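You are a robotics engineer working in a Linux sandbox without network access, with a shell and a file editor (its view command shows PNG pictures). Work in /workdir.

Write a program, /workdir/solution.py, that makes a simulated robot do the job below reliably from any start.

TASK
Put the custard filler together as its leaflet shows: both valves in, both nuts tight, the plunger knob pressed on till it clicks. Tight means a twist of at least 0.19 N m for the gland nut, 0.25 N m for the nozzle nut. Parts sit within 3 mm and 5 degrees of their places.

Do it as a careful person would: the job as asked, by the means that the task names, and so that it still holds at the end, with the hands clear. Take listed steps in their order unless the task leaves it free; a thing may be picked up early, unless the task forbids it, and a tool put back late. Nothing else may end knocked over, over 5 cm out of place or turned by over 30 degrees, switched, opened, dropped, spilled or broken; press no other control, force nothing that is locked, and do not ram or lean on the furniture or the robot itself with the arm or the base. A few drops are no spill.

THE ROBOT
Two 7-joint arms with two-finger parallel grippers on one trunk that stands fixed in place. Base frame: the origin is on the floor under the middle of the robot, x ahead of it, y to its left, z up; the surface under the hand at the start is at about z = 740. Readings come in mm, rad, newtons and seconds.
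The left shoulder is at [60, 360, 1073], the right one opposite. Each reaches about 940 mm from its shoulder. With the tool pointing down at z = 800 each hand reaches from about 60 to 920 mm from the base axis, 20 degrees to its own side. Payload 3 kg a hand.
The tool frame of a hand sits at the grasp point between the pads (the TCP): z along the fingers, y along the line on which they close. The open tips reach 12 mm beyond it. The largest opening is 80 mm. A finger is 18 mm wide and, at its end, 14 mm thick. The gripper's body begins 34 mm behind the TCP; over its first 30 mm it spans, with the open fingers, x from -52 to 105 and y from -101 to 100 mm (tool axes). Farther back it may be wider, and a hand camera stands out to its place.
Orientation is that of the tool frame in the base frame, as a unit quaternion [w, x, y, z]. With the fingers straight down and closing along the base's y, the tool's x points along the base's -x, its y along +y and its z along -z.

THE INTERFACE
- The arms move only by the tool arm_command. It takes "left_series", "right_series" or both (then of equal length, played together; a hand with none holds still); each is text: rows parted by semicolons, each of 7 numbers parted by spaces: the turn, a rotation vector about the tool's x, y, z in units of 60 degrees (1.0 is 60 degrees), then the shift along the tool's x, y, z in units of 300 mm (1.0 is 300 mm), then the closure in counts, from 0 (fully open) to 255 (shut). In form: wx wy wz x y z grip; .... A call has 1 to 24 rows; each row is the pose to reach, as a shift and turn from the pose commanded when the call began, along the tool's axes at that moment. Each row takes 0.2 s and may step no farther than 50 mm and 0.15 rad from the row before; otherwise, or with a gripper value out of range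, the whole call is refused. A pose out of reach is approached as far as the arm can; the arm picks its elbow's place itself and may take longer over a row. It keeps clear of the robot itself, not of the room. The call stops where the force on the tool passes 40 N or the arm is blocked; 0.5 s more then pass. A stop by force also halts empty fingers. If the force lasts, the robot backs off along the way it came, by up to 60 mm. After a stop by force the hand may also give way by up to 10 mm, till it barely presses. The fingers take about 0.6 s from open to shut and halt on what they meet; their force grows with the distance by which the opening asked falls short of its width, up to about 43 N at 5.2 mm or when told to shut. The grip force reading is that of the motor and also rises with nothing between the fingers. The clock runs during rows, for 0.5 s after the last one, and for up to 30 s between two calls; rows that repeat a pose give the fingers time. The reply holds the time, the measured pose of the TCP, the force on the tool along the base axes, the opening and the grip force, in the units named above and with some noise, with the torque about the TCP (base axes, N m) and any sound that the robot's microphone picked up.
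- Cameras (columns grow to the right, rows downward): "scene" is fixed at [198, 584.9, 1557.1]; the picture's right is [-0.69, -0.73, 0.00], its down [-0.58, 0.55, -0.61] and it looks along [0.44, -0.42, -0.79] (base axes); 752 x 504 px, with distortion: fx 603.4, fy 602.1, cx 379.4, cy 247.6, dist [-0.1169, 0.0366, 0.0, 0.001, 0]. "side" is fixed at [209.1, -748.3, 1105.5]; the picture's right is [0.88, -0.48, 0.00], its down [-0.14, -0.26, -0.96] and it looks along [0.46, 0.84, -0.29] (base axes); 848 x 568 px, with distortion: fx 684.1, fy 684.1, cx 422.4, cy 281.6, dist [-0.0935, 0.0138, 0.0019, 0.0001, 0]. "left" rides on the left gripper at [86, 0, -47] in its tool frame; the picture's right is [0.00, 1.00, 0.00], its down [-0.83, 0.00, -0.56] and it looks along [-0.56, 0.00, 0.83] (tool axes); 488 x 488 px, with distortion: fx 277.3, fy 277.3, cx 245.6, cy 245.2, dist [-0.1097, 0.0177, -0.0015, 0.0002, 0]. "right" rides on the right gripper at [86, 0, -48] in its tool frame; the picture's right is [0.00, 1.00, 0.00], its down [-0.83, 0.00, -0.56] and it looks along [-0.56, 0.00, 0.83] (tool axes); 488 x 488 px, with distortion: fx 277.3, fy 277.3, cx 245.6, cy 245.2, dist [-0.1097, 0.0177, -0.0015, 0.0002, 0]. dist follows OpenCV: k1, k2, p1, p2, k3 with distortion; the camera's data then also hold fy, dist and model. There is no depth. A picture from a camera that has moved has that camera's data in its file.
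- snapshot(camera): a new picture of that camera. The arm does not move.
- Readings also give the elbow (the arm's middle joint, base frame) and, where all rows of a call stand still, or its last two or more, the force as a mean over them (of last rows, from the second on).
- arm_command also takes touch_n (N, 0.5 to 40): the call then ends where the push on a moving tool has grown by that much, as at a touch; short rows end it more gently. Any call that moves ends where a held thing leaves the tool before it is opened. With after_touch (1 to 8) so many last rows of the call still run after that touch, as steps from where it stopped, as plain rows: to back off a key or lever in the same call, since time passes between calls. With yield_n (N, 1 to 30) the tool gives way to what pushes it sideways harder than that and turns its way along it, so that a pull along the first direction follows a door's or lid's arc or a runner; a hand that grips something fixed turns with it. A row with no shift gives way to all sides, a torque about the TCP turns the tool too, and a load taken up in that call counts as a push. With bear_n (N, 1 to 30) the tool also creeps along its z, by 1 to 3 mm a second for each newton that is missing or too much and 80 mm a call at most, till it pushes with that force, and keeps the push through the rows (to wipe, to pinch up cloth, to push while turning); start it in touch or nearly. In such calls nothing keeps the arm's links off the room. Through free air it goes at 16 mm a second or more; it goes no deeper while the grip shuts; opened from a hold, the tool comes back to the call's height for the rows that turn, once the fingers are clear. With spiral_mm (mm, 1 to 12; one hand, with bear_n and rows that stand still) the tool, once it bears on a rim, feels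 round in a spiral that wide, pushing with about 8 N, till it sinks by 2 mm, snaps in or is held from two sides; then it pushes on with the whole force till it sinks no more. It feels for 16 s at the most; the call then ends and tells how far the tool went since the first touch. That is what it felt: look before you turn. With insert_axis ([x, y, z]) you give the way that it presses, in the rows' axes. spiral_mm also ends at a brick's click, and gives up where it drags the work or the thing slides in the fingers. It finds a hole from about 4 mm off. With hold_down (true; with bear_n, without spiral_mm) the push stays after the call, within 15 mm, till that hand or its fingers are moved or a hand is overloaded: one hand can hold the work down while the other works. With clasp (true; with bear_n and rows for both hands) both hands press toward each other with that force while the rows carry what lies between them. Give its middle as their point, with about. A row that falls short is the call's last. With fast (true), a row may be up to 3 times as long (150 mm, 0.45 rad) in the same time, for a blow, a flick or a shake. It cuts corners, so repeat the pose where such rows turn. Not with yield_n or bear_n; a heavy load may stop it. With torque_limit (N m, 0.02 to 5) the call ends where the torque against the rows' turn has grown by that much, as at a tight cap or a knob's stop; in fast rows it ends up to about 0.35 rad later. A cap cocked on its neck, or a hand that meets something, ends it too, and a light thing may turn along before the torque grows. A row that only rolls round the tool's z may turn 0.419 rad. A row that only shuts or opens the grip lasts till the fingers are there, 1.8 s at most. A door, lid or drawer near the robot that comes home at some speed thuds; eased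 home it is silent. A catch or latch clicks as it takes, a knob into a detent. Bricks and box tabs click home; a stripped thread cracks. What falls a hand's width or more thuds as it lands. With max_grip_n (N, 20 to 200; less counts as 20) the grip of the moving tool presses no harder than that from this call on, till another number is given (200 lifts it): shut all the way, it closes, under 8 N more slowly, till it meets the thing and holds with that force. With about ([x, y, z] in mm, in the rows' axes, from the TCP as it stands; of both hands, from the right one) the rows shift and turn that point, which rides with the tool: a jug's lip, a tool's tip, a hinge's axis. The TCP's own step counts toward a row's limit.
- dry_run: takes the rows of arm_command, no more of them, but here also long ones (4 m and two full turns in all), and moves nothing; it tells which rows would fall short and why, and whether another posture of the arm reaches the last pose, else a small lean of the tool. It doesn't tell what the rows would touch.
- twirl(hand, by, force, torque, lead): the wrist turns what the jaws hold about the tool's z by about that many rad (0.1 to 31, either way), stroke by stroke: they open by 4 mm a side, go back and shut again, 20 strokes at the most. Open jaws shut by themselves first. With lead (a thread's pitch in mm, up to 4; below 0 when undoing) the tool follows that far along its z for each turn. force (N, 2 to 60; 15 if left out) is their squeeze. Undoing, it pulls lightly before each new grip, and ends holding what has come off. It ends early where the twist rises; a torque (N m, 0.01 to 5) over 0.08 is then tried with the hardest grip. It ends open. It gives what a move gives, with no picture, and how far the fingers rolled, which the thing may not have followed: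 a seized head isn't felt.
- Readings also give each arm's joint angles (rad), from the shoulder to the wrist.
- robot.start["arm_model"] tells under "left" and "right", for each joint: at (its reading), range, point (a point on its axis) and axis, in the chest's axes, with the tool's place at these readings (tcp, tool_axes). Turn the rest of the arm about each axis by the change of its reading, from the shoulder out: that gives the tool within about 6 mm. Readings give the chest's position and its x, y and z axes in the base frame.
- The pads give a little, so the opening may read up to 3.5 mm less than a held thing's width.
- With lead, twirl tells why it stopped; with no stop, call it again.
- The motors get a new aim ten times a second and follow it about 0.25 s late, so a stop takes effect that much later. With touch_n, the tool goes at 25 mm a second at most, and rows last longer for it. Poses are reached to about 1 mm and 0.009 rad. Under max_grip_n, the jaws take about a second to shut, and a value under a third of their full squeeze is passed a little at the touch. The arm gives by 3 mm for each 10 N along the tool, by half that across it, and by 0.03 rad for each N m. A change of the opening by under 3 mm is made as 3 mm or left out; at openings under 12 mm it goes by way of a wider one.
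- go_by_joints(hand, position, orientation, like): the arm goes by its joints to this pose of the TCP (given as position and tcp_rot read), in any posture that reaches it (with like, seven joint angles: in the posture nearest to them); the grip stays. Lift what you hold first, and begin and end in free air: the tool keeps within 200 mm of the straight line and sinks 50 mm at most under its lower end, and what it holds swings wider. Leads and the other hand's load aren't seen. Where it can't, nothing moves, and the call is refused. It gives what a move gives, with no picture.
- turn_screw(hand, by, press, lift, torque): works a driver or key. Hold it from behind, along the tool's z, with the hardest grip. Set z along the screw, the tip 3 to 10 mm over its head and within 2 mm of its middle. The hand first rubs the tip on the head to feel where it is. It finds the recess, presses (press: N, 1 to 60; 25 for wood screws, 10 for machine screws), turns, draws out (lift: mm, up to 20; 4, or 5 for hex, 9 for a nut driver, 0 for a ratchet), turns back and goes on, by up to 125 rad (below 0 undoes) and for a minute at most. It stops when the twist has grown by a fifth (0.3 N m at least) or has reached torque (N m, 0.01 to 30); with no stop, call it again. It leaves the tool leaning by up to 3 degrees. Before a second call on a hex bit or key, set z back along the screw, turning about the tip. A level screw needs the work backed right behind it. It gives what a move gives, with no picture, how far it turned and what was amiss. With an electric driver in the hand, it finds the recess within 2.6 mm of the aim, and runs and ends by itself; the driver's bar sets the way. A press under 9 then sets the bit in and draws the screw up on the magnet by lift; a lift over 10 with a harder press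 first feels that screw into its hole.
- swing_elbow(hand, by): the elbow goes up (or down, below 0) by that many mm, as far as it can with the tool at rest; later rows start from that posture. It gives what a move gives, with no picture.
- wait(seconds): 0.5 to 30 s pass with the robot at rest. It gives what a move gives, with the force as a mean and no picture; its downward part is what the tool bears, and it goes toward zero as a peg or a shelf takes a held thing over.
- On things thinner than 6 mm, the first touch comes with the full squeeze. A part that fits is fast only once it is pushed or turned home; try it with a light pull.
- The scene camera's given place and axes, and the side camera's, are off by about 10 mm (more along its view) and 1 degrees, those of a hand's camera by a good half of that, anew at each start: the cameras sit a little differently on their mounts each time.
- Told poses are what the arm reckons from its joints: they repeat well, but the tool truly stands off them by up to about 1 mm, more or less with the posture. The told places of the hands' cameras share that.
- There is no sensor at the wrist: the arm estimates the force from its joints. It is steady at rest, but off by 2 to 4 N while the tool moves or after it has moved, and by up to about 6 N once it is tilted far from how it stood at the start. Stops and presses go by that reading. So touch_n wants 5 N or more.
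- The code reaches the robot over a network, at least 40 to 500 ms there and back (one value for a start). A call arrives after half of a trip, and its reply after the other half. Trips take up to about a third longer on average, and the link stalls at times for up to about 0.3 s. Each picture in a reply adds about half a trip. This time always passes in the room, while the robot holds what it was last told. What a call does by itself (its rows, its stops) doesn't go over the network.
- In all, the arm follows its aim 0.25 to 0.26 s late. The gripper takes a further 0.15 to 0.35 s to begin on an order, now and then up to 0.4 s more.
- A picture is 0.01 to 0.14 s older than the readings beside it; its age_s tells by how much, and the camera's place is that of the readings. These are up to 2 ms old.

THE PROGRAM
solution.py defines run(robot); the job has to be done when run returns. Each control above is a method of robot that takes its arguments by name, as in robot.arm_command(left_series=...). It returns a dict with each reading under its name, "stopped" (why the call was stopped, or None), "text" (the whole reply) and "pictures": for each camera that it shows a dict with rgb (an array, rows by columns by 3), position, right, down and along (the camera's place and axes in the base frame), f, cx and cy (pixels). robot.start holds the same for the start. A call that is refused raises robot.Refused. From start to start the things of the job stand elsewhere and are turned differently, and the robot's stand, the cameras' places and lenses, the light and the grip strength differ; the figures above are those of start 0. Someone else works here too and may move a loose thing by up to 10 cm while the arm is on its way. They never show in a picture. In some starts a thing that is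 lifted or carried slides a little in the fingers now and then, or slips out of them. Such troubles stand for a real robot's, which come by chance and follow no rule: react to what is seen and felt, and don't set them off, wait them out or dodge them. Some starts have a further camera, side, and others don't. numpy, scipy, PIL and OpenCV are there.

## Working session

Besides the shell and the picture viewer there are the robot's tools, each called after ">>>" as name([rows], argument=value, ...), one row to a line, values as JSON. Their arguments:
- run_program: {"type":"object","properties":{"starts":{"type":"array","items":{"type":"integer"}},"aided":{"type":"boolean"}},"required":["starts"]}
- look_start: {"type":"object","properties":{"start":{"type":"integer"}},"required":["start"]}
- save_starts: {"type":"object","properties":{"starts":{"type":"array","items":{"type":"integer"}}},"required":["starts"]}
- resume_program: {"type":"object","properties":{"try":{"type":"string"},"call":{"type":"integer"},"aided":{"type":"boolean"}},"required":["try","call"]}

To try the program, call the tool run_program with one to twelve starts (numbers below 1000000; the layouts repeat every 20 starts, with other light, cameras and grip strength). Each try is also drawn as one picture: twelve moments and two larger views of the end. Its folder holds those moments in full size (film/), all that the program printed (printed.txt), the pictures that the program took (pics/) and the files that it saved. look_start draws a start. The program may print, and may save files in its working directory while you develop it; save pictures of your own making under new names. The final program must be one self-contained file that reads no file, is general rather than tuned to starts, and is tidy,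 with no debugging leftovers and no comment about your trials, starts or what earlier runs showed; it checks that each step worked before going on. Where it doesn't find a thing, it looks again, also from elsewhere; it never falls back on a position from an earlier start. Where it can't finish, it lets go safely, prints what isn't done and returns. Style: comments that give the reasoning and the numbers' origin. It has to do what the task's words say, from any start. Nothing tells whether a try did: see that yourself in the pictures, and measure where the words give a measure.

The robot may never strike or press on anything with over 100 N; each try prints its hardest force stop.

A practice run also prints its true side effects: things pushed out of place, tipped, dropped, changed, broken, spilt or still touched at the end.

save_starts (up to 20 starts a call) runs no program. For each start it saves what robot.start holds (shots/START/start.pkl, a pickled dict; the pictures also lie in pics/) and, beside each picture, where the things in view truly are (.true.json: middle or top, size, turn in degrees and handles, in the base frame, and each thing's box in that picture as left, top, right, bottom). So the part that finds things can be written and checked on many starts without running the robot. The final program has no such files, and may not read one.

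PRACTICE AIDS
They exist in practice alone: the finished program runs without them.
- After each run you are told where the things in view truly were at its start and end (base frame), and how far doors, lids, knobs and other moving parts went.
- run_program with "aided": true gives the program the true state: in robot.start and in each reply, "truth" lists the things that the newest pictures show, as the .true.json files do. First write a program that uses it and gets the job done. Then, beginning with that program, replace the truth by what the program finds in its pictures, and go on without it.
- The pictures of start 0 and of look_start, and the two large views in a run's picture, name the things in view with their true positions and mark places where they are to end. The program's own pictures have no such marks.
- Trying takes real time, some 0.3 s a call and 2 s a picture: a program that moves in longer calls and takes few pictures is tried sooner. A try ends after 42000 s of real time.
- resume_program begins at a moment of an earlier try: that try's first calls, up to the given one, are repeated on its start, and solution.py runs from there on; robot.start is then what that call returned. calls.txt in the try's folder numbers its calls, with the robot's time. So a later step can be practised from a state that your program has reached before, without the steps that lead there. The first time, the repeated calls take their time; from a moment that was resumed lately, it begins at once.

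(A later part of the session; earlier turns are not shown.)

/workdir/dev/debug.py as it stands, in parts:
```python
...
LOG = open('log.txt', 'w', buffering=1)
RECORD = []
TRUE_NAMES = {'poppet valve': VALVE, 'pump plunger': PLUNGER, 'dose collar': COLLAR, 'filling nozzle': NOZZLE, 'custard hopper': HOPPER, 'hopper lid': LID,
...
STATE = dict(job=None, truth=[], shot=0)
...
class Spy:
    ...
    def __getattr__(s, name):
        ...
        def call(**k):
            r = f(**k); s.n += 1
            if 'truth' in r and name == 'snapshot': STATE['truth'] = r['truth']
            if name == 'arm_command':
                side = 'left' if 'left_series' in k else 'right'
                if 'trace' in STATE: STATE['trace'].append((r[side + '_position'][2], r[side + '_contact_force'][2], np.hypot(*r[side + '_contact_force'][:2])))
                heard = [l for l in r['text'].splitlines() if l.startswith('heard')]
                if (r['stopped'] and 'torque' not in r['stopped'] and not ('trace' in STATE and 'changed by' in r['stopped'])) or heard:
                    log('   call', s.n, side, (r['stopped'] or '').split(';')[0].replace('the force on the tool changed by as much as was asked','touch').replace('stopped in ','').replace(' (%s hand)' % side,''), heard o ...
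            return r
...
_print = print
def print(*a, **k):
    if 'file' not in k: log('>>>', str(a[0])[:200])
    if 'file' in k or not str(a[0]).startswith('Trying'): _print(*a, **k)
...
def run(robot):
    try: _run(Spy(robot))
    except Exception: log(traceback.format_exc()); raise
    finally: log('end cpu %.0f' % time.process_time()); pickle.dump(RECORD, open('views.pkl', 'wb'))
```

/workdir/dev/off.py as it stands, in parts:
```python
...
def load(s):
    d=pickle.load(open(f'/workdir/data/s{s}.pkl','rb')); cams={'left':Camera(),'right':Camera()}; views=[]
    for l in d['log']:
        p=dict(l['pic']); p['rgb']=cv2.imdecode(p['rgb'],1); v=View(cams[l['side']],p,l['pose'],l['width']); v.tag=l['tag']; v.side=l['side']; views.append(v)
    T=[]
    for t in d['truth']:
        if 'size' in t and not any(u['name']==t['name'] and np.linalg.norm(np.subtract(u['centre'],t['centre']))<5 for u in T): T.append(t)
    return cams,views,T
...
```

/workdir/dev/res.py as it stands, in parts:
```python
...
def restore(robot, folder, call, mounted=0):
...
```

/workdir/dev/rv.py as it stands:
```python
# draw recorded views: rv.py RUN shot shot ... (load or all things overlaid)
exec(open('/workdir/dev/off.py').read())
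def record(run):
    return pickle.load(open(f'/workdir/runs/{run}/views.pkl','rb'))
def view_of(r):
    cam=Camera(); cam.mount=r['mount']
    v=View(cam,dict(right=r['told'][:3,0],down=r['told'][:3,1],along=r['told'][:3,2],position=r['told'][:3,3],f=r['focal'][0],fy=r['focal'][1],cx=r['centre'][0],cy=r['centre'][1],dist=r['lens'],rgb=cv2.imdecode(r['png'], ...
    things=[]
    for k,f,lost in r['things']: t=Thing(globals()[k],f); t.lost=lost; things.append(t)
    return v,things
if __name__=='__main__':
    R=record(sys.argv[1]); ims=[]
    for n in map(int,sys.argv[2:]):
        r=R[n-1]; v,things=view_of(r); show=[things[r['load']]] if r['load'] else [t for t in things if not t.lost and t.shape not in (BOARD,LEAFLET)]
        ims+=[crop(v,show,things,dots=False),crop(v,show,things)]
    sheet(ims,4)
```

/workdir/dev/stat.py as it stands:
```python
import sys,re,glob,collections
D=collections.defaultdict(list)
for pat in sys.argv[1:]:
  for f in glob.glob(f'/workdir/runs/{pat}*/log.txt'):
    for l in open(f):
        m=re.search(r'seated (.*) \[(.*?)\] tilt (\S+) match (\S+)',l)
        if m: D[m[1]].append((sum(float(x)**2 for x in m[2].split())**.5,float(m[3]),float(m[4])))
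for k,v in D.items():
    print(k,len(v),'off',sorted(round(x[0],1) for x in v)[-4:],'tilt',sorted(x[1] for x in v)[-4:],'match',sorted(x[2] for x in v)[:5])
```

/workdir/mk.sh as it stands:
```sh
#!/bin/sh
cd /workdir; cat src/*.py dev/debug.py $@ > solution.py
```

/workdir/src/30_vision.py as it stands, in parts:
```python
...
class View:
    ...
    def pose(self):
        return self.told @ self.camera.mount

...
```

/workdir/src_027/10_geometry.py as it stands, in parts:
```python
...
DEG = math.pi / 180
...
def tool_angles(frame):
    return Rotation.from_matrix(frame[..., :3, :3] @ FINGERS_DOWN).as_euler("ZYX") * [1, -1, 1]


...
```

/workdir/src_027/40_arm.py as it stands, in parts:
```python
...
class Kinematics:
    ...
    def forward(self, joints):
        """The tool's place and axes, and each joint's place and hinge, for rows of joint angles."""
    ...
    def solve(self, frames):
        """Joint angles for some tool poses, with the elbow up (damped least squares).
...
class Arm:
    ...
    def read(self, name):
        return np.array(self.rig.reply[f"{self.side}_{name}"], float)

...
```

```bash
cd /workdir && python brief.py 031; grep -n "" runs/031_start414/log.txt | tail -50 | cut -c1-230
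```

```text
== 031_start400 1372.2 end cpu 124
| valve r0 s-0.6 p0.0 | valve r58 s7.3d9 p-0.2 | nozzle r0 [339.9 nozzle slipped out of fingers.] FIND(nozzle) <nozzle 0.0 0.1d 0.00> | nozzle r0 s1.2 | nozzle nut r-40 s0.9 T1088 T1098 | plunger l0 s0.1 | gland nut l0 s-0.5 T1074 T1079 | collar l0 s-0.1 | knob r0 s0.4 p-0.2 | hopper l0 !!heard: thud'] [ 593. [1195.0 hopper slipped out of fingers.] FIND(hopper) <hopper 0.0 0.1d 0.00> | hopper l0 s0.5 | lid l0 s0.9 [1372.2 The custard filler is put together.]
== 031_start401  853.5 end cpu 128
hunt:noz0.56 hunt:noz0.57 | valve l0 s-0.6 p0.9 | valve r-30 s0.3d3 p0.8 | nozzle r30 slid#41 s0.9 <nozzle 0.9 0.1d 0.22> [546.8 nozzle does not sit in its place.] FIND(nozzle) <nozzle 1.8 0.2d 0.23> [579.0 nozzle does not sit in its place.] FIND(nozzle) <nozzle 0.9 0.1d 0.24> [612.3 nozzle does not sit in its place.] FIND(nozzle) <nozzle 0.9 0.1d 0.23> [644.8 nozzle does not sit in its place.] FIND(nozzle) <nozzle 0.9 0.2d 0.24> [679.1 nozzle does not sit in its place.] FIND(nozzle) <nozzle 0.6 0.1d 0.24> [711.3 nozzle does not sit in its place.] FIND(nozzle) <nozzle 0.7 0.1d 0.23> [744.1 nozzle does not sit in its place.] FIND(nozzle) <nozzle 1.1 0.2d 0.22> [778.9 nozzle does not sit in its place.] FIND(nozzle) <nozzle 0.8 0.1d 0.23> [811.0 nozzle does not sit in its place.] FIND(nozzle) <nozzle 1.6 0.2d 0.24> [843.3 Giving up: nozzle does not sit in its place.] [853.5 Not done: nozzle, nozzle nut, plunger, gland nut, collar, knob, hopper]
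== 031_start402 1695.8 end cpu 162
| valve l0 s0.6 p0.0 | valve l-105 DOWN FIND(valve) <valve 14.1 0.1d 0.09> | valve l58 s0.0d9 !!call 233 left row 2: the force on the tool passed its limit  p-0.0 | nozzle r0 s1.5 | nozzle nut r-40 s1.2 T78 T156 T236 T295 T371 T444 T524 T593 T663 T823 T1063 T1091 T1093 | plunger r0 s0.0 | gland nut l0 s-0.4 T568 T1089 T1090 | collar r66 s0.2 | knob r0 s0.8 p-0.1 | hopper l0 s0.8 | lid l-150 DOWN slid#98 !!call 791 left row 3: the arm was blocked (forearm on somethi !!call 793 left row 7: the arm was blocked (forearm on somethi !!call 800 left row 3: the arm was blocked (forearm on somethi FIND(lid) <lid 0.0 0.1d 0.00> | lid l0 s1.8 [1695.8 The custard filler is put together.]
== 031_start404 1681.2 end cpu 160
hunt:noz0.54 hunt:noz0.54 | valve l0 s-0.4 p0.2 | valve r0 s-0.6 p-0.2 | nozzle r0 s0.6 | nozzle nut r-40 s0.9 T1086 T1099 | plunger r0 s-0.1 | gland nut l0 s0.2 T1083 T1085 | collar r0 slid#74 [1297.5 collar is not held as planned.] s-0.1 | knob r0 s0.2 p0.0 | hopper l0 s1.0 | lid l0 [1548.5 lid is not where it was.] FIND(lid) <lid 0.0 0.1d 0.00> | lid l0 s1.0 [1681.2 The custard filler is put together.]
== 031_start414  813.7 end cpu 127
hunt:val0.43 hunt:val0.73 hunt:noz0.56 hunt:noz0.61 | valve r0 s-0.5 p0.2 | hopper l0 DOWN FIND(hopper) | valve l-150 DOWN FIND(valve) <valve 3.8 0.1d -0.01> | valve l58 !!heard: thud'] [690.2 [535.1 valve slipped out of fingers.] FIND(valve) <valve 14.9 0.1d 0.13> | valve l58 s7.7d9 p0.1 | nozzle r30 s0.5 | nozzle nut r-30 [788.5 right hand would fall short: row 8, 9, 10, 11, 12, 13, 14, 15 (row 8: ] [788.5 right hand would fall short: row 9, 10, 11, 12, 13, 14, 15 (row 9: joi] [788.5 right hand would fall short: row 9, 10, 11, 12, 13, 14, 15 (row 9: joi] [788.5 right hand would fall short: row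 9, 10, 11, 12, 13, 14, 15 (row 9: joi] [788.5 right hand would fall short: row 9, 10, 11, 12, 13, 14, 15 (row 9: joi] [788.5 right hand would fall short: row 9, 10, 11, 12, 13, 14, 15 (row 9: joi]  ... would fall short: row 9, 10, 11, 12, 13, 14, 15 (row 9: joi] [788.5 right hand would fall short: row 9, 10, 11, 12, 13, 14, 15 (row 9: joi] [788.5 Giving up: right hand would fall short: row 9, 10, 11, 12, 13, 14, 15 ] DOWN [813.7 Not done: nozzle nut, plunger, gland nut, collar, knob, hopper, lid.]
== 031_start418 1787.3 end cpu 181
hunt:noz0.52 hunt:noz0.55 | valve r10 slid#25 [262.9 valve is not held as planned.] s-0.4d3 p0.9 | valve r0 s0.0 p0.7 | nozzle r0 [503.2 nozzle slipped out of fingers.] FIND(nozzle) <nozzle 0.2 0.2d 0.25> | nozzle r0 s0.7 | nozzle nut r-40 slid#54 [643.8 nozzle nut is not held as planned.] s1.0 T1082 T1088 | plunger r0 s-0.1 | gland nut r0 s0.2 T1083 T1085 | collar r0 slid#82 [1346.7 collar is not held as planned.] s0.1 | knob r0 s0.6 p0.4 | hopper l20 s0.5 | lid l20 [1628.9 lid slipped out of fingers.] FIND(lid) <lid 0.0 0.2d 0.00> | lid r20 s0.5 [1787.3 The custard filler is put together.]
77: 649.4 INSPECT  call 369
78: 667.9   follow #55 base moved [0.2 0.7 0. ] share 0.94 match 0.59 err [0.1 0.  1.4] tilt 0.1/0
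79: 667.9    seated valve [-0.2 -0.5  1.3] tilt 0.6 match 0.57 [57, 56, 55]
80: 667.9 PICK nozzle call 384 right lean 30 cost 2.4 at [ 825.6 -158.5  790.6] tilt 0 tool [ 9.3 30.  -0. ] grip [-1.  0. 74.]
81: 681.8   follow #58 nozzle moved [0. 0. 0.] share 0.20 match 0.33 err [0.6 1.5 1.6] tilt 0.0/0
82: 691.8   follow #59 nozzle moved [-0.1 -0.2 -0.1] share 1.00 match 0.47 err [0.4 1.3 1.5] tilt 0.0/0
83: 699.4   gripped width 5.6 force 31.5
84: 699.4 INSERT  call 400
85: 705.0   follow #60 base moved [-0.1  1.2 -0. ] share 0.49 match 0.49 err [-0.   1.2  1.4] tilt 0.1/0
86: 705.0   load #60 moved [ 0.7 -0.5  0.2] turn 0.3 match 0.52 err [-0.6  1.   1.3] tilt 0.4/0
87: 709.4   follow #61 base moved [ 0.4 -0.4  0. ] share 0.56 match 0.45 err [0.4 0.8 1.4] tilt 0.1/0
88: 709.4   load #61 moved [-0. -0. -0.] turn 0.0 match 0.57 err [-0.3  0.4  1.1] tilt 0.3/0
89: 722.8   bear 3.5:6/3 3.5:9/4 3.5:9/4 3.5:11/4 3.6:2/3
90: 722.8    short 0.5 drop 0 aside 0
91: 722.8   let go: foot [82.   0.4 64.2] F [ 2.1 -1.6  2.3]
92: 726.3 INSPECT  call 416
93: 750.0   follow #62 base moved [-0.3 -0.5 -0.1] share 0.91 match 0.61 err [0.  0.3 1.4] tilt 0.1/0
94: 750.0    seated nozzle [-0.2 -0.4  0.1] tilt 0.2 match 0.49 [64, 62, 63]
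95: 750.0 PICK nozzle nut call 431 right lean -30 cost 6.8 at [ 746.1 -313.5  759.3] tilt 0 tool [ 74.8 -30.    0. ] grip [ 7.   0.  17.4]
96: 764.7   follow #65 nozzle nut moved [ 0.  -0.3 -0. ] share 1.00 match 0.74 err [1.1 1.2 1.2] tilt 0.0/0
97: 777.8   follow #66 nozzle nut moved [-0.2  0.  -0.1] share 1.00 match 0.72 err [0.9 1.2 1.2] tilt 0.0/0
98: 785.6   gripped width 46.4 force 30.1
99: 785.6 INSERT  call 448
100: 788.5 >>> Trying again: right hand would fall short: row 8, 9, 10, 11, 12, 13, 14, 15 (row 8: joint 1 at its end (1 is at the shoulder); short by 5.0 mm and 0.017 rad; another posture of the arm reaches the las
101: 788.5 INSERT  call 451
102: 788.5 >>> Trying again: right hand would fall short: row 9, 10, 11, 12, 13, 14, 15 (row 9: joint 1 at its end (1 is at the shoulder); short by 33.0 mm and 0.14 rad; another posture of the arm reaches the last p
103: 788.5 INSERT  call 452
104: 788.5 >>> Trying again: right hand would fall short: row 9, 10, 11, 12, 13, 14, 15 (row 9: joint 1 at its end (1 is at the shoulder); short by 33.0 mm and 0.14 rad; another posture of the arm reaches the last p
105: 788.5 INSERT  call 453
106: 788.5 >>> Trying again: right hand would fall short: row 9, 10, 11, 12, 13, 14, 15 (row 9: joint 1 at its end (1 is at the shoulder); short by 33.0 mm and 0.14 rad; another posture of the arm reaches the last p
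107: 788.5 INSERT  call 454
108: 788.5 >>> Trying again: right hand would fall short: row 9, 10, 11, 12, 13, 14, 15 (row 9: joint 1 at its end (1 is at the shoulder); short by 33.0 mm and 0.14 rad; another posture of the arm reaches the last p
109: 788.5 INSERT  call 455
110: 788.5 >>> Trying again: right hand would fall short: row 9, 10, 11, 12, 13, 14, 15 (row 9: joint 1 at its end (1 is at the shoulder); short by 33.0 mm and 0.14 rad; another posture of the arm reaches the last p
111: 788.5 INSERT  call 456
112: 788.5 >>> Trying again: right hand would fall short: row 9, 10, 11, 12, 13, 14, 15 (row 9: joint 1 at its end (1 is at the shoulder); short by 33.0 mm and 0.14 rad; another posture of the arm reaches the last p
113: 788.5 INSERT  call 457
114: 788.5 >>> Trying again: right hand would fall short: row 9, 10, 11, 12, 13, 14, 15 (row 9: joint 1 at its end (1 is at the shoulder); short by 33.0 mm and 0.14 rad; another posture of the arm reaches the last p
115: 788.5 INSERT  call 458
116: 788.5 >>> Trying again: right hand would fall short: row 9, 10, 11, 12, 13, 14, 15 (row 9: joint 1 at its end (1 is at the shoulder); short by 33.0 mm and 0.14 rad; another posture of the arm reaches the last p
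117: 788.5 INSERT  call 459
118: 788.5 >>> Trying again: right hand would fall short: row 9, 10, 11, 12, 13, 14, 15 (row 9: joint 1 at its end (1 is at the shoulder); short by 33.0 mm and 0.14 rad; another posture of the arm reaches the last p
119: 788.5 INSERT  call 460
120: 788.5 >>> Giving up: right hand would fall short: row 9, 10, 11, 12, 13, 14, 15 (row 9: joint 1 at its end (1 is at the shoulder); short by 33.0 mm and 0.14 rad; another posture of the arm reaches the last pose
121: 788.5 SET_DOWN  call 461
122: 792.8   load #67 moved [-0.1 -0.1 -0.1] turn -0.2 match 0.63 err [0.7 0.8 0.4] tilt 0.3/0
123: 810.2   bear 2.8:2/2 2.7:4/3 2.7:2/2
124: 810.2   let go: foot [-236.7   84.1   10.2] F [ 1.8 -1.5  2.2]
125: 813.7 >>> Not done: nozzle nut, plunger, gland nut, collar, knob, hopper, lid.
126: 813.7 end cpu 127
```

```bash
cd /workdir && grep -n -A40 "PICK nozzle call" runs/031_start401/log.txt | head -60 | cut -c1-200
```

```text
43: 476.8 PICK nozzle call 278 right lean 30 cost 2.4 at [ 705.8 -266.4  790.1] tilt 0 tool [-19.3  30.   -0. ] grip [-1.  0. 74.]
44- 489.7   follow #38 nozzle moved [0.1 0.3 0. ] share 0.64 match 0.36 err [-0.1  0.9  1.1] tilt 0.0/0
45- 495.3   follow #39 nozzle moved [0.8 0.3 0.7] share 1.00 match 0.44 err [0.8 1.2 1.8] tilt 0.0/0
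46- 503.8   gripped width 5.7 force 26.1
47- 503.8 INSERT  call 291
48- 509.2   follow #40 base moved [0. 0. 0.] share 0.19 match 0.34 err [-0.6  0.1  0.9] tilt 0.1/0
49- 509.2   load #40 moved [-0.3  0.  -0.3] turn 0.1 match 0.48 err [0.5 1.2 2.6] tilt 0.4/1
50- 512.5   follow #41 base moved [0.1 0.3 0. ] share 0.25 match 0.39 err [-0.5  0.4  0.9] tilt 0.1/0
51- 512.5   load #41 moved [1.7 0.  1.3] turn 0.1 match 0.52 err [-1.2  0.3  0.4] tilt 0.5/1
52- 528.7   bear 3.9:2/3 3.9:5/3 3.9:6/4 3.9:7/4 3.9:9/5 3.9:2/3
53- 528.7    short 0.9 drop 0 aside 0
54- 528.7   let go: foot [81.4 -0.1 64.5] F [ 0.1 -2.6  2.4]
55- 532.4 INSPECT  call 309
56- 546.8   follow #42 base moved [-0.3 -0.5  0. ] share 0.68 match 0.56 err [-0.8 -0.1  0.9] tilt 0.1/0
57- 546.8    seated nozzle [-0.1  0.3  0.8] tilt 0.1 match 0.22 [43, 42]
58- 546.8 >>> Trying again: the nozzle does not sit in its place.
59- 546.8 FIND_AGAIN nozzle call 319
60- 564.3    seated nozzle [0.  0.6 0.6] tilt 0.3 match 0.41 [44, 46, 45]
61- 564.3    guess [839.9   5.6 842.8] 1.0
62- 564.3   found [839.9   5.6 842.8] tilt 0 err [-0.1 -0.4 -0.2] tilt 0.1/0
63- 564.3 INSPECT  call 334
64- 579.0   follow #47 base moved [-0.1  0.1  0. ] share 0.70 match 0.57 err [-0.9 -0.   0.9] tilt 0.1/0
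65- 579.0    seated nozzle [-0.1  0.4  1.8] tilt 0.2 match 0.23 [48, 47]
66- 579.0 >>> Trying again: the nozzle does not sit in its place.
67- 579.0 FIND_AGAIN nozzle call 344
68- 596.5    seated nozzle [0.  0.4 0.6] tilt 0.3 match 0.40 [49, 51, 50]
69- 596.5    guess [839.7   5.8 842.9] 1.0
70- 596.5   found [839.7   5.8 842.9] tilt 0 err [-0.3 -0.2 -0.1] tilt 0.1/0
71- 596.5 INSPECT  call 359
72- 612.3   follow #52 base moved [ 0. -0.  0.] share 0.66 match 0.56 err [-0.9 -0.   0.9] tilt 0.0/0
73- 612.3    seated nozzle [-0.1  0.3  0.8] tilt 0.1 match 0.24 [53, 52]
74- 612.3 >>> Trying again: the nozzle does not sit in its place.
75- 612.3 FIND_AGAIN nozzle call 371
76- 630.0    seated nozzle [0.1 0.4 0.5] tilt 0.4 match 0.42 [54, 56, 55]
77- 630.0    guess [839.8   5.8 842.9] 1.0
78- 630.0   found [839.8   5.8 842.9] tilt 0 err [-0.2 -0.2 -0.1] tilt 0.0/0
79- 630.0 INSPECT  call 386
80- 644.8   follow #57 base moved [-0.  -0.1  0. ] share 0.68 match 0.57 err [-0.9 -0.1  1. ] tilt 0.0/0
81- 644.8    seated nozzle [-0.1  0.3  0.8] tilt 0.1 match 0.23 [57, 58]
82- 644.8 >>> Trying again: the nozzle does not sit in its place.
83- 644.8 FIND_AGAIN nozzle call 396
```

```bash
cd /workdir && ls src && head -3 runs/031_start402/log.txt | cut -c1-250; grep -A32 "PICK lid call" runs/031_start402/log.txt | head -45 | cut -c1-220
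```

```text
10_geometry.py
20_shapes.py
30_vision.py
35_search.py
40_arm.py
50_scene.py
55_plan.py
60_job.py
 113.7 stock cpu 65 base 0.82 lid 0.80 knob 0.84 nozzle nut 0.88 collar 0.71 valve 0.76 valve 0.75 hopper 0.77 gland nut 0.75 plunger 0.62 nozzle 0.59
 113.7 PICK valve call 88 left lean 0 cost 4.1 at [ 494.9 -259.2  767.6] tilt 0 tool [-149.6   -0.     0. ] grip [ 0.   0.  37.6]
 149.9   follow #19 valve moved [ 0.1 -0.1  0. ] share 1.00 match 0.64 err [-0.1  0.6  0.6] tilt 0.0/0
1473.3 PICK lid call 770 left lean -150 cost 6.7 at [458.7 443.1 754.5] tilt 180 tool [-118.1   30.     0. ] grip [1.  0.  1.5]
1510.4   follow #96 lid moved [-0.1  0.2 -0.1] share 0.82 match 0.64 err [-0.4  0.3 -9.5] tilt 180.0/0
1519.2   follow #97 lid moved [ 0.7 -0.  -0.7] share 0.96 match 0.43 err [  0.3   0.3 -10.3] tilt 180.0/0
1527.8   gripped width 57.0 force 31.9
1527.8 SET_DOWN  call 782
1534.8    hyp 0.2 0.33 0.3
1534.8   load #98 moved [-0.5  0.   7.4] turn -0.2 match 0.33 err [  0.1   8.4 -14.5] tilt 139.1/41
1547.2    call 791 left row 3: the arm was blocked (forearm on something outside)  [658.1  55.5 785.7] F [1.4 0.6 0. ] w 57.0
1550.0    call 793 left row 7: the arm was blocked (forearm on something outside)  [659.5  52.9 783.9] F [0.4 1.  0. ] w 57.0
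1561.6    call 800 left row 3: the arm was blocked (forearm on something outside)  [663.3  46.7 783.2] F [ 0.5  2.3 -1. ] w 57.0
1563.9   bear 12.5:0/1 12.4:-1/2 12.1:-1/2 12.1:-0/2 11.8:-1/3 11.6:-1/3 11.5:-1/3 11.8:-1/2 11.7:-1/2
1563.9   let go: foot [-129.4 -124.9   36.8] F [ 0.6  2.3 -1. ]
1567.8 FIND_AGAIN lid call 803
1594.3    seated lid [ 0.  0. -0.] tilt 0.1 match 0.00 []
1594.3    guess [664.9  76.4 755.5] 0.86
1594.3   found [664.9  76.4 755.5] tilt 0 err [-0.1  1.4  1.5] tilt 0.0/0
1594.3 PICK lid call 826 left lean 0 cost 2.1 at [664.9  76.4 755.5] tilt 0 tool [-29.7  -0.   -0. ] grip [ 0.   0.  26.4]
1607.7   follow #102 lid moved [-0.  -0.1  0. ] share 1.00 match 0.75 err [-0.1  1.3  1.5] tilt 0.0/0
1615.9   follow #103 lid moved [ 0.1 -0.   0. ] share 1.00 match 0.71 err [-0.1  1.2  1.5] tilt 0.0/0
1624.5   gripped width 19.0 force 28.9
1624.5 INSERT  call 840
1630.3   follow #104 base moved [-0.2 -0.3  0. ] share 0.35 match 0.43 err [0.1 0.6 0.7] tilt 0.1/0
1630.3   load #104 moved [0.1 0.9 0.4] turn -0.0 match 0.61 err [-0.1  1.   0.4] tilt 0.3/1
1632.9   follow #105 base moved [0.1 0.2 0. ] share 0.32 match 0.39 err [0.3 0.8 0.7] tilt 0.1/0
1632.9   load #105 moved [-0.5 -0.5 -0.8] turn -0.0 match 0.62 err [-0.3  1.1  1.2] tilt 0.3/1
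1646.5   bear 4.8:0/2 4.8:6/2 4.8:12/2 4.8:14/4 5.0:1/2
1646.5    short 1.8 drop 0 aside 0
1646.5   let go: foot [-82.   -0.  176.5] F [0.3 2.2 0.7]
1650.4 INSPECT  call 857
1668.4   follow #106 base moved [0.  0.2 0. ] share 0.36 match 0.49 err [0.3 1.  0.7] tilt 0.1/0
1668.4    seated lid [0.4 0.1 1. ] tilt 0.2 match 0.78 [106, 108, 107]
1668.4 INSPECT  call 870
1688.5   follow #109 base moved [-0.1 -0.1 -0. ] share 0.58 match 0.54 err [0.2 0.9 0.7] tilt 0.1/0
1688.5    seated nozzle [-0.1 -0.2  0.8] tilt 0.2 match 0.58 [109, 111, 110]
1688.5    seated nozzle nut [ 0.1 -0.   0.8] tilt 0.1 match 0.69 [109, 111, 110]
1688.5    seated gland nut [-0.   0.1  0.4] tilt 0.2 match 0.62 [110, 111, 109]
1688.5    seated collar [ 0.1 -0.2  0.1] tilt 0.2 match 0.73 [110, 111, 109]
1688.5    seated knob [ 0.3 -0.   0.2] tilt 0.2 match 0.76 [110, 111, 109]
1688.5    seated lid [0.4 0.3 0.9] tilt 0.8 match 0.75 [110, 111, 109]
1695.8 >>> The custard filler is put together.
1695.8 end cpu 162
```

```bash
cd /workdir && export OPENBLAS_NUM_THREADS=1 && cat dev/t18.py; grep -n -B3 -A3 "seated nozzle \[ *0.. *-*0.. *-*0..\] tilt 0.2 match 0.25\|seated nozzle.*match 0.25" runs/031_start418/log.txt | cut -c1-200; python - <<'E'
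import pickle,numpy as np
m=pickle.load(open('/workdir/data/s104.pkl','rb'))['model']
for s in m: print(s,np.round(m[s]['range'],2).tolist(),np.round(m[s]['axis'],2).tolist()[:2])
E
```

```text
exec(open('/workdir/dev/rv.py').read().split("if __name__")[0])
R=record(sys.argv[1]); ims=[]
for n in map(int,sys.argv[3:]):
    v,things=view_of(R[n-1]); show=[t for t in things if t.shape is globals()[sys.argv[2]]][:1]
    ims+=[crop(v,show,things,dots=False,pad=30),crop(v,show,things,pad=30)]
sheet(ims,4)
55- 501.1    call 279 right row 7: the held thing left the tool  [ 793.  -327.5  937.3] F [-0.1 -0.8  2.1] w 0.0
56- 503.2 >>> Trying again: the nozzle slipped out of the fingers.
57- 503.2 FIND_AGAIN nozzle call 279
58: 524.3    seated nozzle [-0.1  0.1  0.2] tilt 0.2 match 0.25 [44, 42]
59- 524.3    guess [ 793.  -328.5  788.5] 0.57
60- 524.3   found [ 793.  -328.5  788.5] tilt 0 err [-0.   0.5 -0.5] tilt 0.0/0
61- 524.3 PICK nozzle call 292 right lean 0 cost 1.1 at [ 793.  -328.5  788.5] tilt 0 tool [ 1.1 -0.   0. ] grip [ 0.   0.  70.7]
left [[-2.86, 2.86], [-1.73, 1.73], [-2.86, 2.86], [0.1, 3.04], [-2.86, 2.86], [-0.58, 3.12], [-3.65, 2.08]] [[0.0, 0.0, -1.0], [0.29, 0.96, 0.0]]
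right [[-2.86, 2.86], [-1.73, 1.73], [-2.86, 2.86], [0.1, 3.04], [-2.86, 2.86], [-0.58, 3.12], [-3.65, 2.08]] [[0.0, 0.0, 1.0], [-0.19, 0.98, 0.0]]
```

```bash
cd /workdir && cat > dev/r402.py <<'E'

def run(robot):
    job = restore(robot, '031_start402', 781); arm = job.arms[0]
    _print(arm.pose[:3, 3], tool_angles(arm.pose) / DEG, 'joints', arm.read('joint angles') * 10, 'elbow', arm.read('elbow'))
    j, s = arm.kinematics.solve(arm.pose[None]); _print('mine', j * 10, s, arm.kinematics.forward(j)[2][0])
    _print('true points', arm.kinematics.forward(arm.read('joint angles')[None])[2][0])
    for c in ('scene', 'side'):
        try: cv2.imwrite(c + '.png', robot.snapshot(camera=c)['pictures'][c]['rgb'][:, :, ::-1])
        except Exception as e: _print(e)
E
./mk.sh dev/res.py dev/r402.py; export OPENBLAS_NUM_THREADS=1; python dev/t18.py 031_start401 NOZZLE 42 43 44 45 && cp pics/a.png pics/b.png
```

```text
(no output)
```

>>> resume_program(try="031_start402", call=800)

```text
start 402: the program ran to its end; ended at 1564 s after 2 calls; force stops 1, the hardest at 40 N; side effects: filler lid is still touched; filler hopper is still touched; picture: runs/032_start402/film.png
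truly, at the start (base frame, mm): filler pump base middle [500.0, -28.0, 796.0], turned 160.0 degrees; poppet valve middle [587.0, 89.0, 750.0], turned 166.0 degrees; poppet valve middle [495.0, -260.0, 767.0], turned -90.0 degrees; pump plunger middle [446.0, 222.0, 800.0], turned 157.0 degrees; dose collar middle [397.0, -382.0, 753.0], turned 89.0 degrees; filling nozzle middle [554.0, -265.0, 789.0], turned -52.0 degrees; custard hopper middle [613.0, 361.0, 816.0], turned 128.0 degrees; hopper lid middle [459.0, 443.0, 764.0], turned -174.0 degrees; gland nut middle [666.0, 179.0, 748.0], turned 118.0 degrees; plunger knob middle [630.0, -360.0, 766.0], turned -90.0 degrees; nozzle nut middle [499.0, -393.0, 758.0], turned 23.0 degrees; hopper board middle [532.0, 308.0, 755.0], turned -108.0 degrees; nozzle board middle [555.0, -330.0, 747.0], turned -90.0 degrees; filler leaflet middle [870.0, 173.0, 873.0], turned -84.0 degrees
truly, at the end (base frame, mm): filler pump base middle [499.0, -28.0, 796.0], turned 160.0 degrees; poppet valve middle [422.0, 0.0, 805.0], turned 145.0 degrees; pump plunger middle [499.0, -27.0, 838.0], turned 140.0 degrees; dose collar middle [499.0, -28.0, 866.0], turned 132.0 degrees; filling nozzle middle [422.0, 0.0, 843.0], turned -21.0 degrees; custard hopper middle [577.0, -56.0, 856.0], turned 90.0 degrees; hopper lid middle [663.0, 47.0, 780.0], turned -153.0 degrees; gland nut middle [499.0, -28.0, 850.0], turned 83.0 degrees; plunger knob middle [499.0, -27.0, 890.0], turned -55.0 degrees; nozzle nut middle [422.0, 0.0, 809.0], turned 123.0 degrees; filler leaflet middle [870.0, 173.0, 873.0], turned -84.0 degrees; hopper board middle [532.0, 308.0, 755.0], turned -108.0 degrees; checked napkin middle [675.0, -644.0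, 758.0], its own corners [[712.0, -611.0, 741.0], [771.0, -702.0, 741.0], [687.0, -741.0, 741.0], [545.0, -535.0, 741.0]], 28% lying open; nozzle board middle [555.0, -330.0, 747.0], turned -90.0 degrees
[663.2  46.8 783.2] [-89.8  -9.1   1.3] joints [-18.4 -12.5  20.9  15.3  10.   10.7 -15.3] elbow [ 212.    78.1 1133.9]
mine [[ 5.6  8.3 -0.6 15.9 -1.5  7.9 -9.5]] [0.] [[  59.7  360.2 1072.9]
 [  59.7  360.2 1072.9]
 [ 257.   237.8 1287.2]
 [ 307.   212.5 1226.7]
 [ 587.1   65.1  994.2]
 [ 587.1   65.1  994.2]
 [ 661.    31.1  881.9]]
true points [[  59.7  360.2 1072.9]
 [  59.7  360.2 1072.9]
 [ 139.4   71.1 1172.6]
 [ 211.9   77.7 1133.7]
 [ 570.7   17.8  985.5]
 [ 570.7   17.8  985.5]
 [ 661.    31.4  881.3]]
```

View /workdir/pics/b.png

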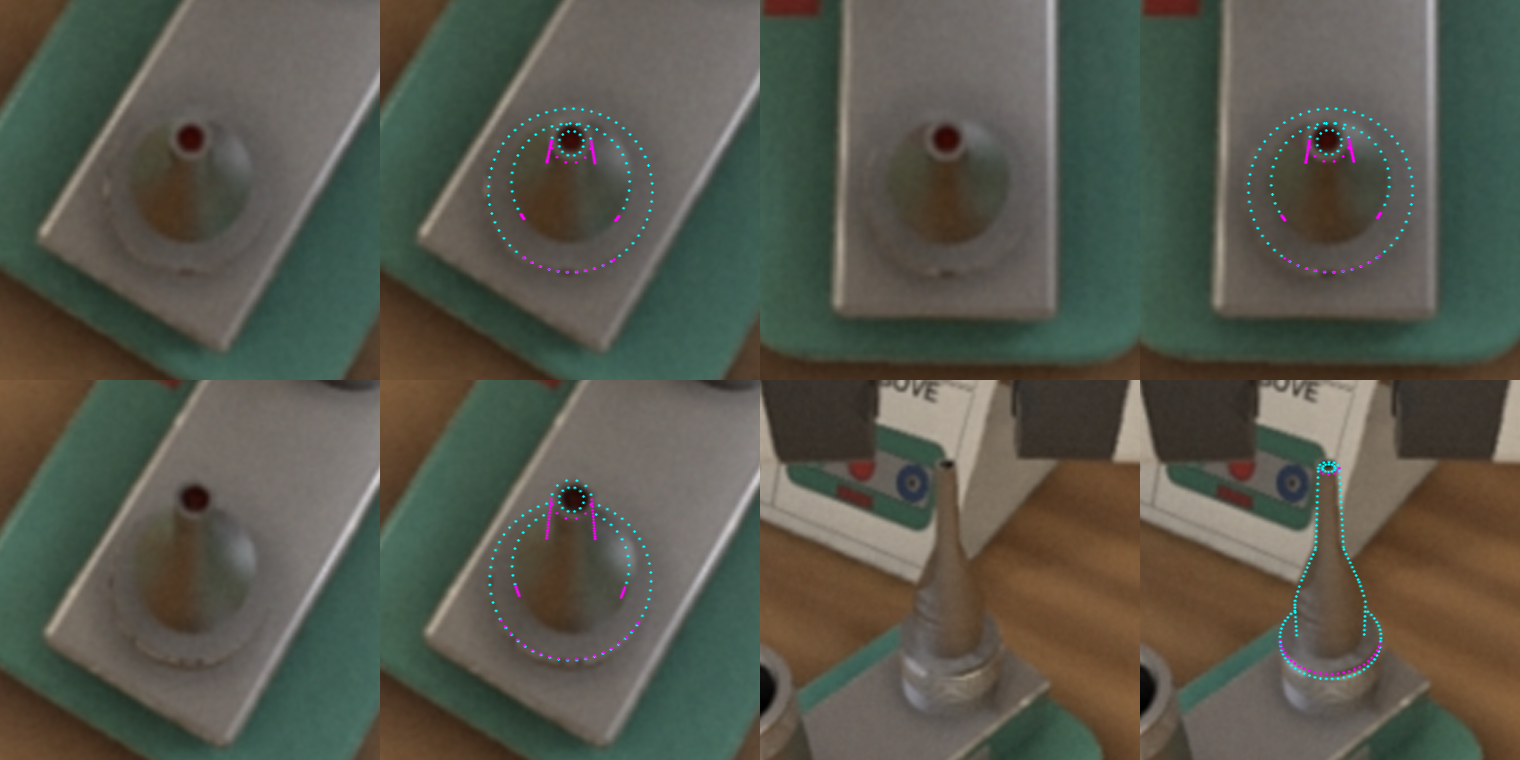

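```bash
cd /workdir && python - <<'E'
s=open('dev/debug.py').read()
s=s.replace("                if 'trace' in STATE:","                JOINTS.append((s.n, side, r[side + '_joint angles'], r[side + '_position'], r[side + '_tcp_rot'], r[side + '_elbow']))\n                if 'trace' in STATE:",1)
s=s.replace("RECORD = []","RECORD = []; JOINTS = []")
s=s.replace("pickle.dump(RECORD, open('views.pkl', 'wb'))","pickle.dump(RECORD, open('views.pkl', 'wb')); pickle.dump(JOINTS, open('joints.pkl', 'wb'))")
open('dev/debug.py','w').write(s)
E
./mk.sh; df -h /workdir | tail -1; python dev/stat.py 026; python dev/stat.py 027; python dev/stat.py 031
```

```text
/dev/vda        252G  4.3G   77G   6% /
valve 12 off [0.6, 0.7, 0.8, 1.4] tilt [0.3, 0.4, 0.7, 0.7] match [0.42, 0.46, 0.49, 0.53, 0.54]
nozzle 14 off [1.0, 1.1, 1.2, 3.9] tilt [0.3, 0.3, 0.4, 0.6] match [0.31, 0.38, 0.39, 0.47, 0.49]
nozzle nut 13 off [0.6, 1.0, 1.0, 1.2] tilt [0.2, 0.2, 0.2, 0.3] match [0.0, 0.69, 0.7, 0.73, 0.73]
plunger 8 off [0.4, 0.5, 0.5, 0.6] tilt [0.3, 0.3, 0.3, 0.4] match [0.0, 0.0, 0.51, 0.53, 0.55]
gland nut 12 off [0.7, 0.9, 1.2, 1.3] tilt [0.3, 0.3, 0.4, 0.4] match [0.4, 0.56, 0.59, 0.62, 0.63]
collar 12 off [1.0, 1.0, 1.0, 1.1] tilt [0.2, 0.2, 0.2, 0.3] match [0.43, 0.53, 0.62, 0.62, 0.69]
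knob 12 off [0.5, 1.0, 1.1, 1.1] tilt [0.3, 0.5, 0.5, 0.7] match [0.75, 0.75, 0.76, 0.76, 0.76]
hopper 13 off [1.2, 1.3, 2.2, 2.7] tilt [0.3, 0.3, 0.3, 0.4] match [0.0, 0.31, 0.39, 0.59, 0.6]
lid 13 off [1.2, 1.2, 1.3, 1.4] tilt [0.4, 0.5, 0.5, 0.5] match [0.0, 0.73, 0.75, 0.78, 0.78]
valve 14 off [1.2, 1.2, 1.4, 3.2] tilt [0.5, 0.5, 0.5, 0.5] match [-0.06, 0.0, 0.46, 0.47, 0.49]
nozzle 14 off [0.9, 1.0, 1.1, 1.6] tilt [0.4, 0.5, 0.5, 0.8] match [0.0, 0.11, 0.36, 0.37, 0.38]
nozzle nut 12 off [0.7, 1.0, 1.1, 1.1] tilt [0.3, 0.3, 0.3, 0.4] match [0.69, 0.69, 0.69, 0.7, 0.71]
plunger 7 off [0.3, 0.6, 0.6, 0.9] tilt [0.1, 0.3, 0.4, 0.4] match [0.0, 0.48, 0.51, 0.51, 0.54]
gland nut 12 off [0.6, 0.7, 0.9, 1.1] tilt [0.4, 0.5, 0.7, 0.7] match [0.47, 0.51, 0.57, 0.57, 0.57]
collar 13 off [0.8, 0.8, 0.9, 14.1] tilt [0.2, 0.2, 0.2, 0.4] match [0.02, 0.61, 0.64, 0.64, 0.64]
knob 12 off [0.6, 0.6, 0.8, 0.9] tilt [0.4, 0.4, 0.5, 0.6] match [0.71, 0.74, 0.75, 0.75, 0.77]
hopper 6 off [1.0, 1.1, 1.2, 1.2] tilt [0.1, 0.2, 0.2, 0.6] match [0.67, 0.71, 0.71, 0.72, 0.74]
lid 12 off [1.0, 1.1, 1.2, 1.2] tilt [0.4, 0.6, 0.6, 0.7] match [0.7, 0.73, 0.73, 0.74, 0.74]
valve 15 off [1.4, 3.8, 14.1, 14.9] tilt [0.4, 0.6, 0.8, 0.8] match [-0.01, 0.09, 0.13, 0.39, 0.44]
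nozzle 30 off [0.9, 1.1, 1.6, 1.8] tilt [0.3, 0.4, 0.4, 0.4] match [0.0, 0.22, 0.22, 0.23, 0.23]
nozzle nut 8 off [0.3, 0.4, 0.4, 0.8] tilt [0.2, 0.2, 0.2, 0.6] match [0.69, 0.71, 0.71, 0.72, 0.72]
plunger 4 off [0.2, 0.3, 0.4, 0.4] tilt [0.2, 0.3, 0.3, 0.3] match [0.55, 0.56, 0.58, 0.59]
gland nut 8 off [0.4, 0.4, 0.4, 0.5] tilt [0.3, 0.4, 0.4, 0.4] match [0.5, 0.61, 0.62, 0.63, 0.68]
collar 8 off [0.6, 0.6, 0.7, 0.8] tilt [0.2, 0.2, 0.3, 0.3] match [0.49, 0.65, 0.65, 0.71, 0.72]
knob 8 off [0.6, 0.6, 0.7, 0.8] tilt [0.2, 0.3, 0.4, 0.4] match [0.72, 0.76, 0.76, 0.76, 0.76]
hopper 5 off [0.5, 0.9, 1.0, 1.1] tilt [0.1, 0.1, 0.2, 0.2] match [0.0, 0.71, 0.72, 0.73, 0.75]
lid 11 off [0.9, 1.0, 1.1, 1.2] tilt [0.3, 0.4, 0.5, 0.8] match [0.0, 0.0, 0.0, 0.72, 0.74]
```

>>> run_program(starts=[414,402], aided=true)

```text
start 414: the program ran to its end; ended at 615 s after 372 calls; force stops 0; side effects: none; picture: runs/033_start414/film.png
truly, at the start (base frame, mm): filler pump base middle [749.0, 80.0, 796.0], turned 96.0 degrees; poppet valve middle [913.0, 539.0, 750.0], turned 68.0 degrees; poppet valve middle [717.0, -204.0, 767.0], turned 78.0 degrees; pump plunger middle [587.0, 206.0, 790.0], turned -129.0 degrees; dose collar middle [647.0, -27.0, 747.0], turned -143.0 degrees; filling nozzle middle [825.0, -160.0, 789.0], turned -90.0 degrees; custard hopper middle [737.0, 458.0, 816.0], turned -32.0 degrees; hopper lid middle [781.0, 589.0, 763.0], turned -23.0 degrees; gland nut middle [830.0, 410.0, 758.0], turned -131.0 degrees; plunger knob middle [830.0, -260.0, 766.0], turned -90.0 degrees; nozzle nut middle [745.0, -315.0, 758.0], turned -90.0 degrees; nozzle board middle [755.0, -230.0, 747.0], turned -90.0 degrees; hopper board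 middle [735.0, 438.0, 755.0], turned -86.0 degrees
truly, at the end (base frame, mm): filler pump base middle [749.0, 80.0, 796.0], turned 96.0 degrees; poppet valve middle [913.0, 539.0, 750.0], turned 68.0 degrees; poppet valve middle [757.0, -2.0, 805.0], turned 94.0 degrees; pump plunger middle [587.0, 206.0, 790.0], turned -129.0 degrees; dose collar middle [647.0, -27.0, 747.0], turned -143.0 degrees; filling nozzle middle [825.0, -160.0, 789.0], turned -90.0 degrees; custard hopper middle [737.0, 458.0, 816.0], turned -32.0 degrees; hopper lid middle [781.0, 589.0, 763.0], turned -23.0 degrees; gland nut middle [830.0, 410.0, 758.0], turned -131.0 degrees; plunger knob middle [830.0, -260.0, 766.0], turned -90.0 degrees; nozzle nut middle [745.0, -315.0, 758.0], turned -90.0 degrees; hopper board middle [735.0, 438.0, 755.0], turned -86.0 degrees
Giving up: no grasp takes the valve to its place.
Not done: valve, nozzle, nozzle nut, plunger, gland nut, collar, knob, hopper, lid.

start 402: the program ran to its end; ended at 1673 s after 877 calls; force stops 2, the hardest at 41 N; side effects: none; picture: runs/033_start402/film.png
truly, at the start (base frame, mm): filler pump base middle [500.0, -28.0, 796.0], turned 160.0 degrees; poppet valve middle [587.0, 89.0, 750.0], turned 166.0 degrees; poppet valve middle [495.0, -260.0, 767.0], turned -90.0 degrees; pump plunger middle [446.0, 222.0, 800.0], turned 157.0 degrees; dose collar middle [397.0, -382.0, 753.0], turned 89.0 degrees; filling nozzle middle [554.0, -265.0, 789.0], turned -52.0 degrees; custard hopper middle [613.0, 361.0, 816.0], turned 128.0 degrees; hopper lid middle [459.0, 443.0, 764.0], turned -174.0 degrees; gland nut middle [666.0, 179.0, 748.0], turned 118.0 degrees; plunger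 knob middle [630.0, -360.0, 766.0], turned -90.0 degrees; nozzle nut middle [499.0, -393.0, 758.0], turned 23.0 degrees; hopper board middle [532.0, 308.0, 755.0], turned -108.0 degrees; nozzle board middle [555.0, -330.0, 747.0], turned -90.0 degrees; filler leaflet middle [870.0, 173.0, 873.0], turned -84.0 degrees
truly, at the end (base frame, mm): filler pump base middle [499.0, -28.0, 796.0], turned 160.0 degrees; poppet valve middle [422.0, 0.0, 805.0], turned 151.0 degrees; poppet valve middle [576.0, -55.0, 805.0], turned -83.0 degrees; pump plunger middle [499.0, -28.0, 838.0], turned 137.0 degrees; dose collar middle [499.0, -28.0, 866.0], turned 126.0 degrees; filling nozzle middle [422.0, 0.0, 843.0], turned -19.0 degrees; custard hopper middle [576.0, -56.0, 856.0], turned 83.0 degrees; hopper lid middle [576.0, -56.0, 929.0], turned 131.0 degrees; gland nut middle [499.0, -28.0, 850.0], turned 113.0 degrees; plunger knob middle [499.0, -28.0, 890.0], turned -48.0 degrees; nozzle nut middle [422.0, 0.0, 809.0], turned 116.0 degrees; checked napkin middle [675.0, -644.0, 758.0], its own corners [[712.0, -611.0, 741.0], [771.0, -702.0, 741.0], [687.0, -741.0, 741.0], [545.0, -535.0, 741.0]], 28% lying open; nozzle board middle [555.0, -330.0, 747.0], turned -90.0 degrees; hopper board middle [532.0, 308.0, 755.0], turned -108.0 degrees
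The custard filler is put together.
```

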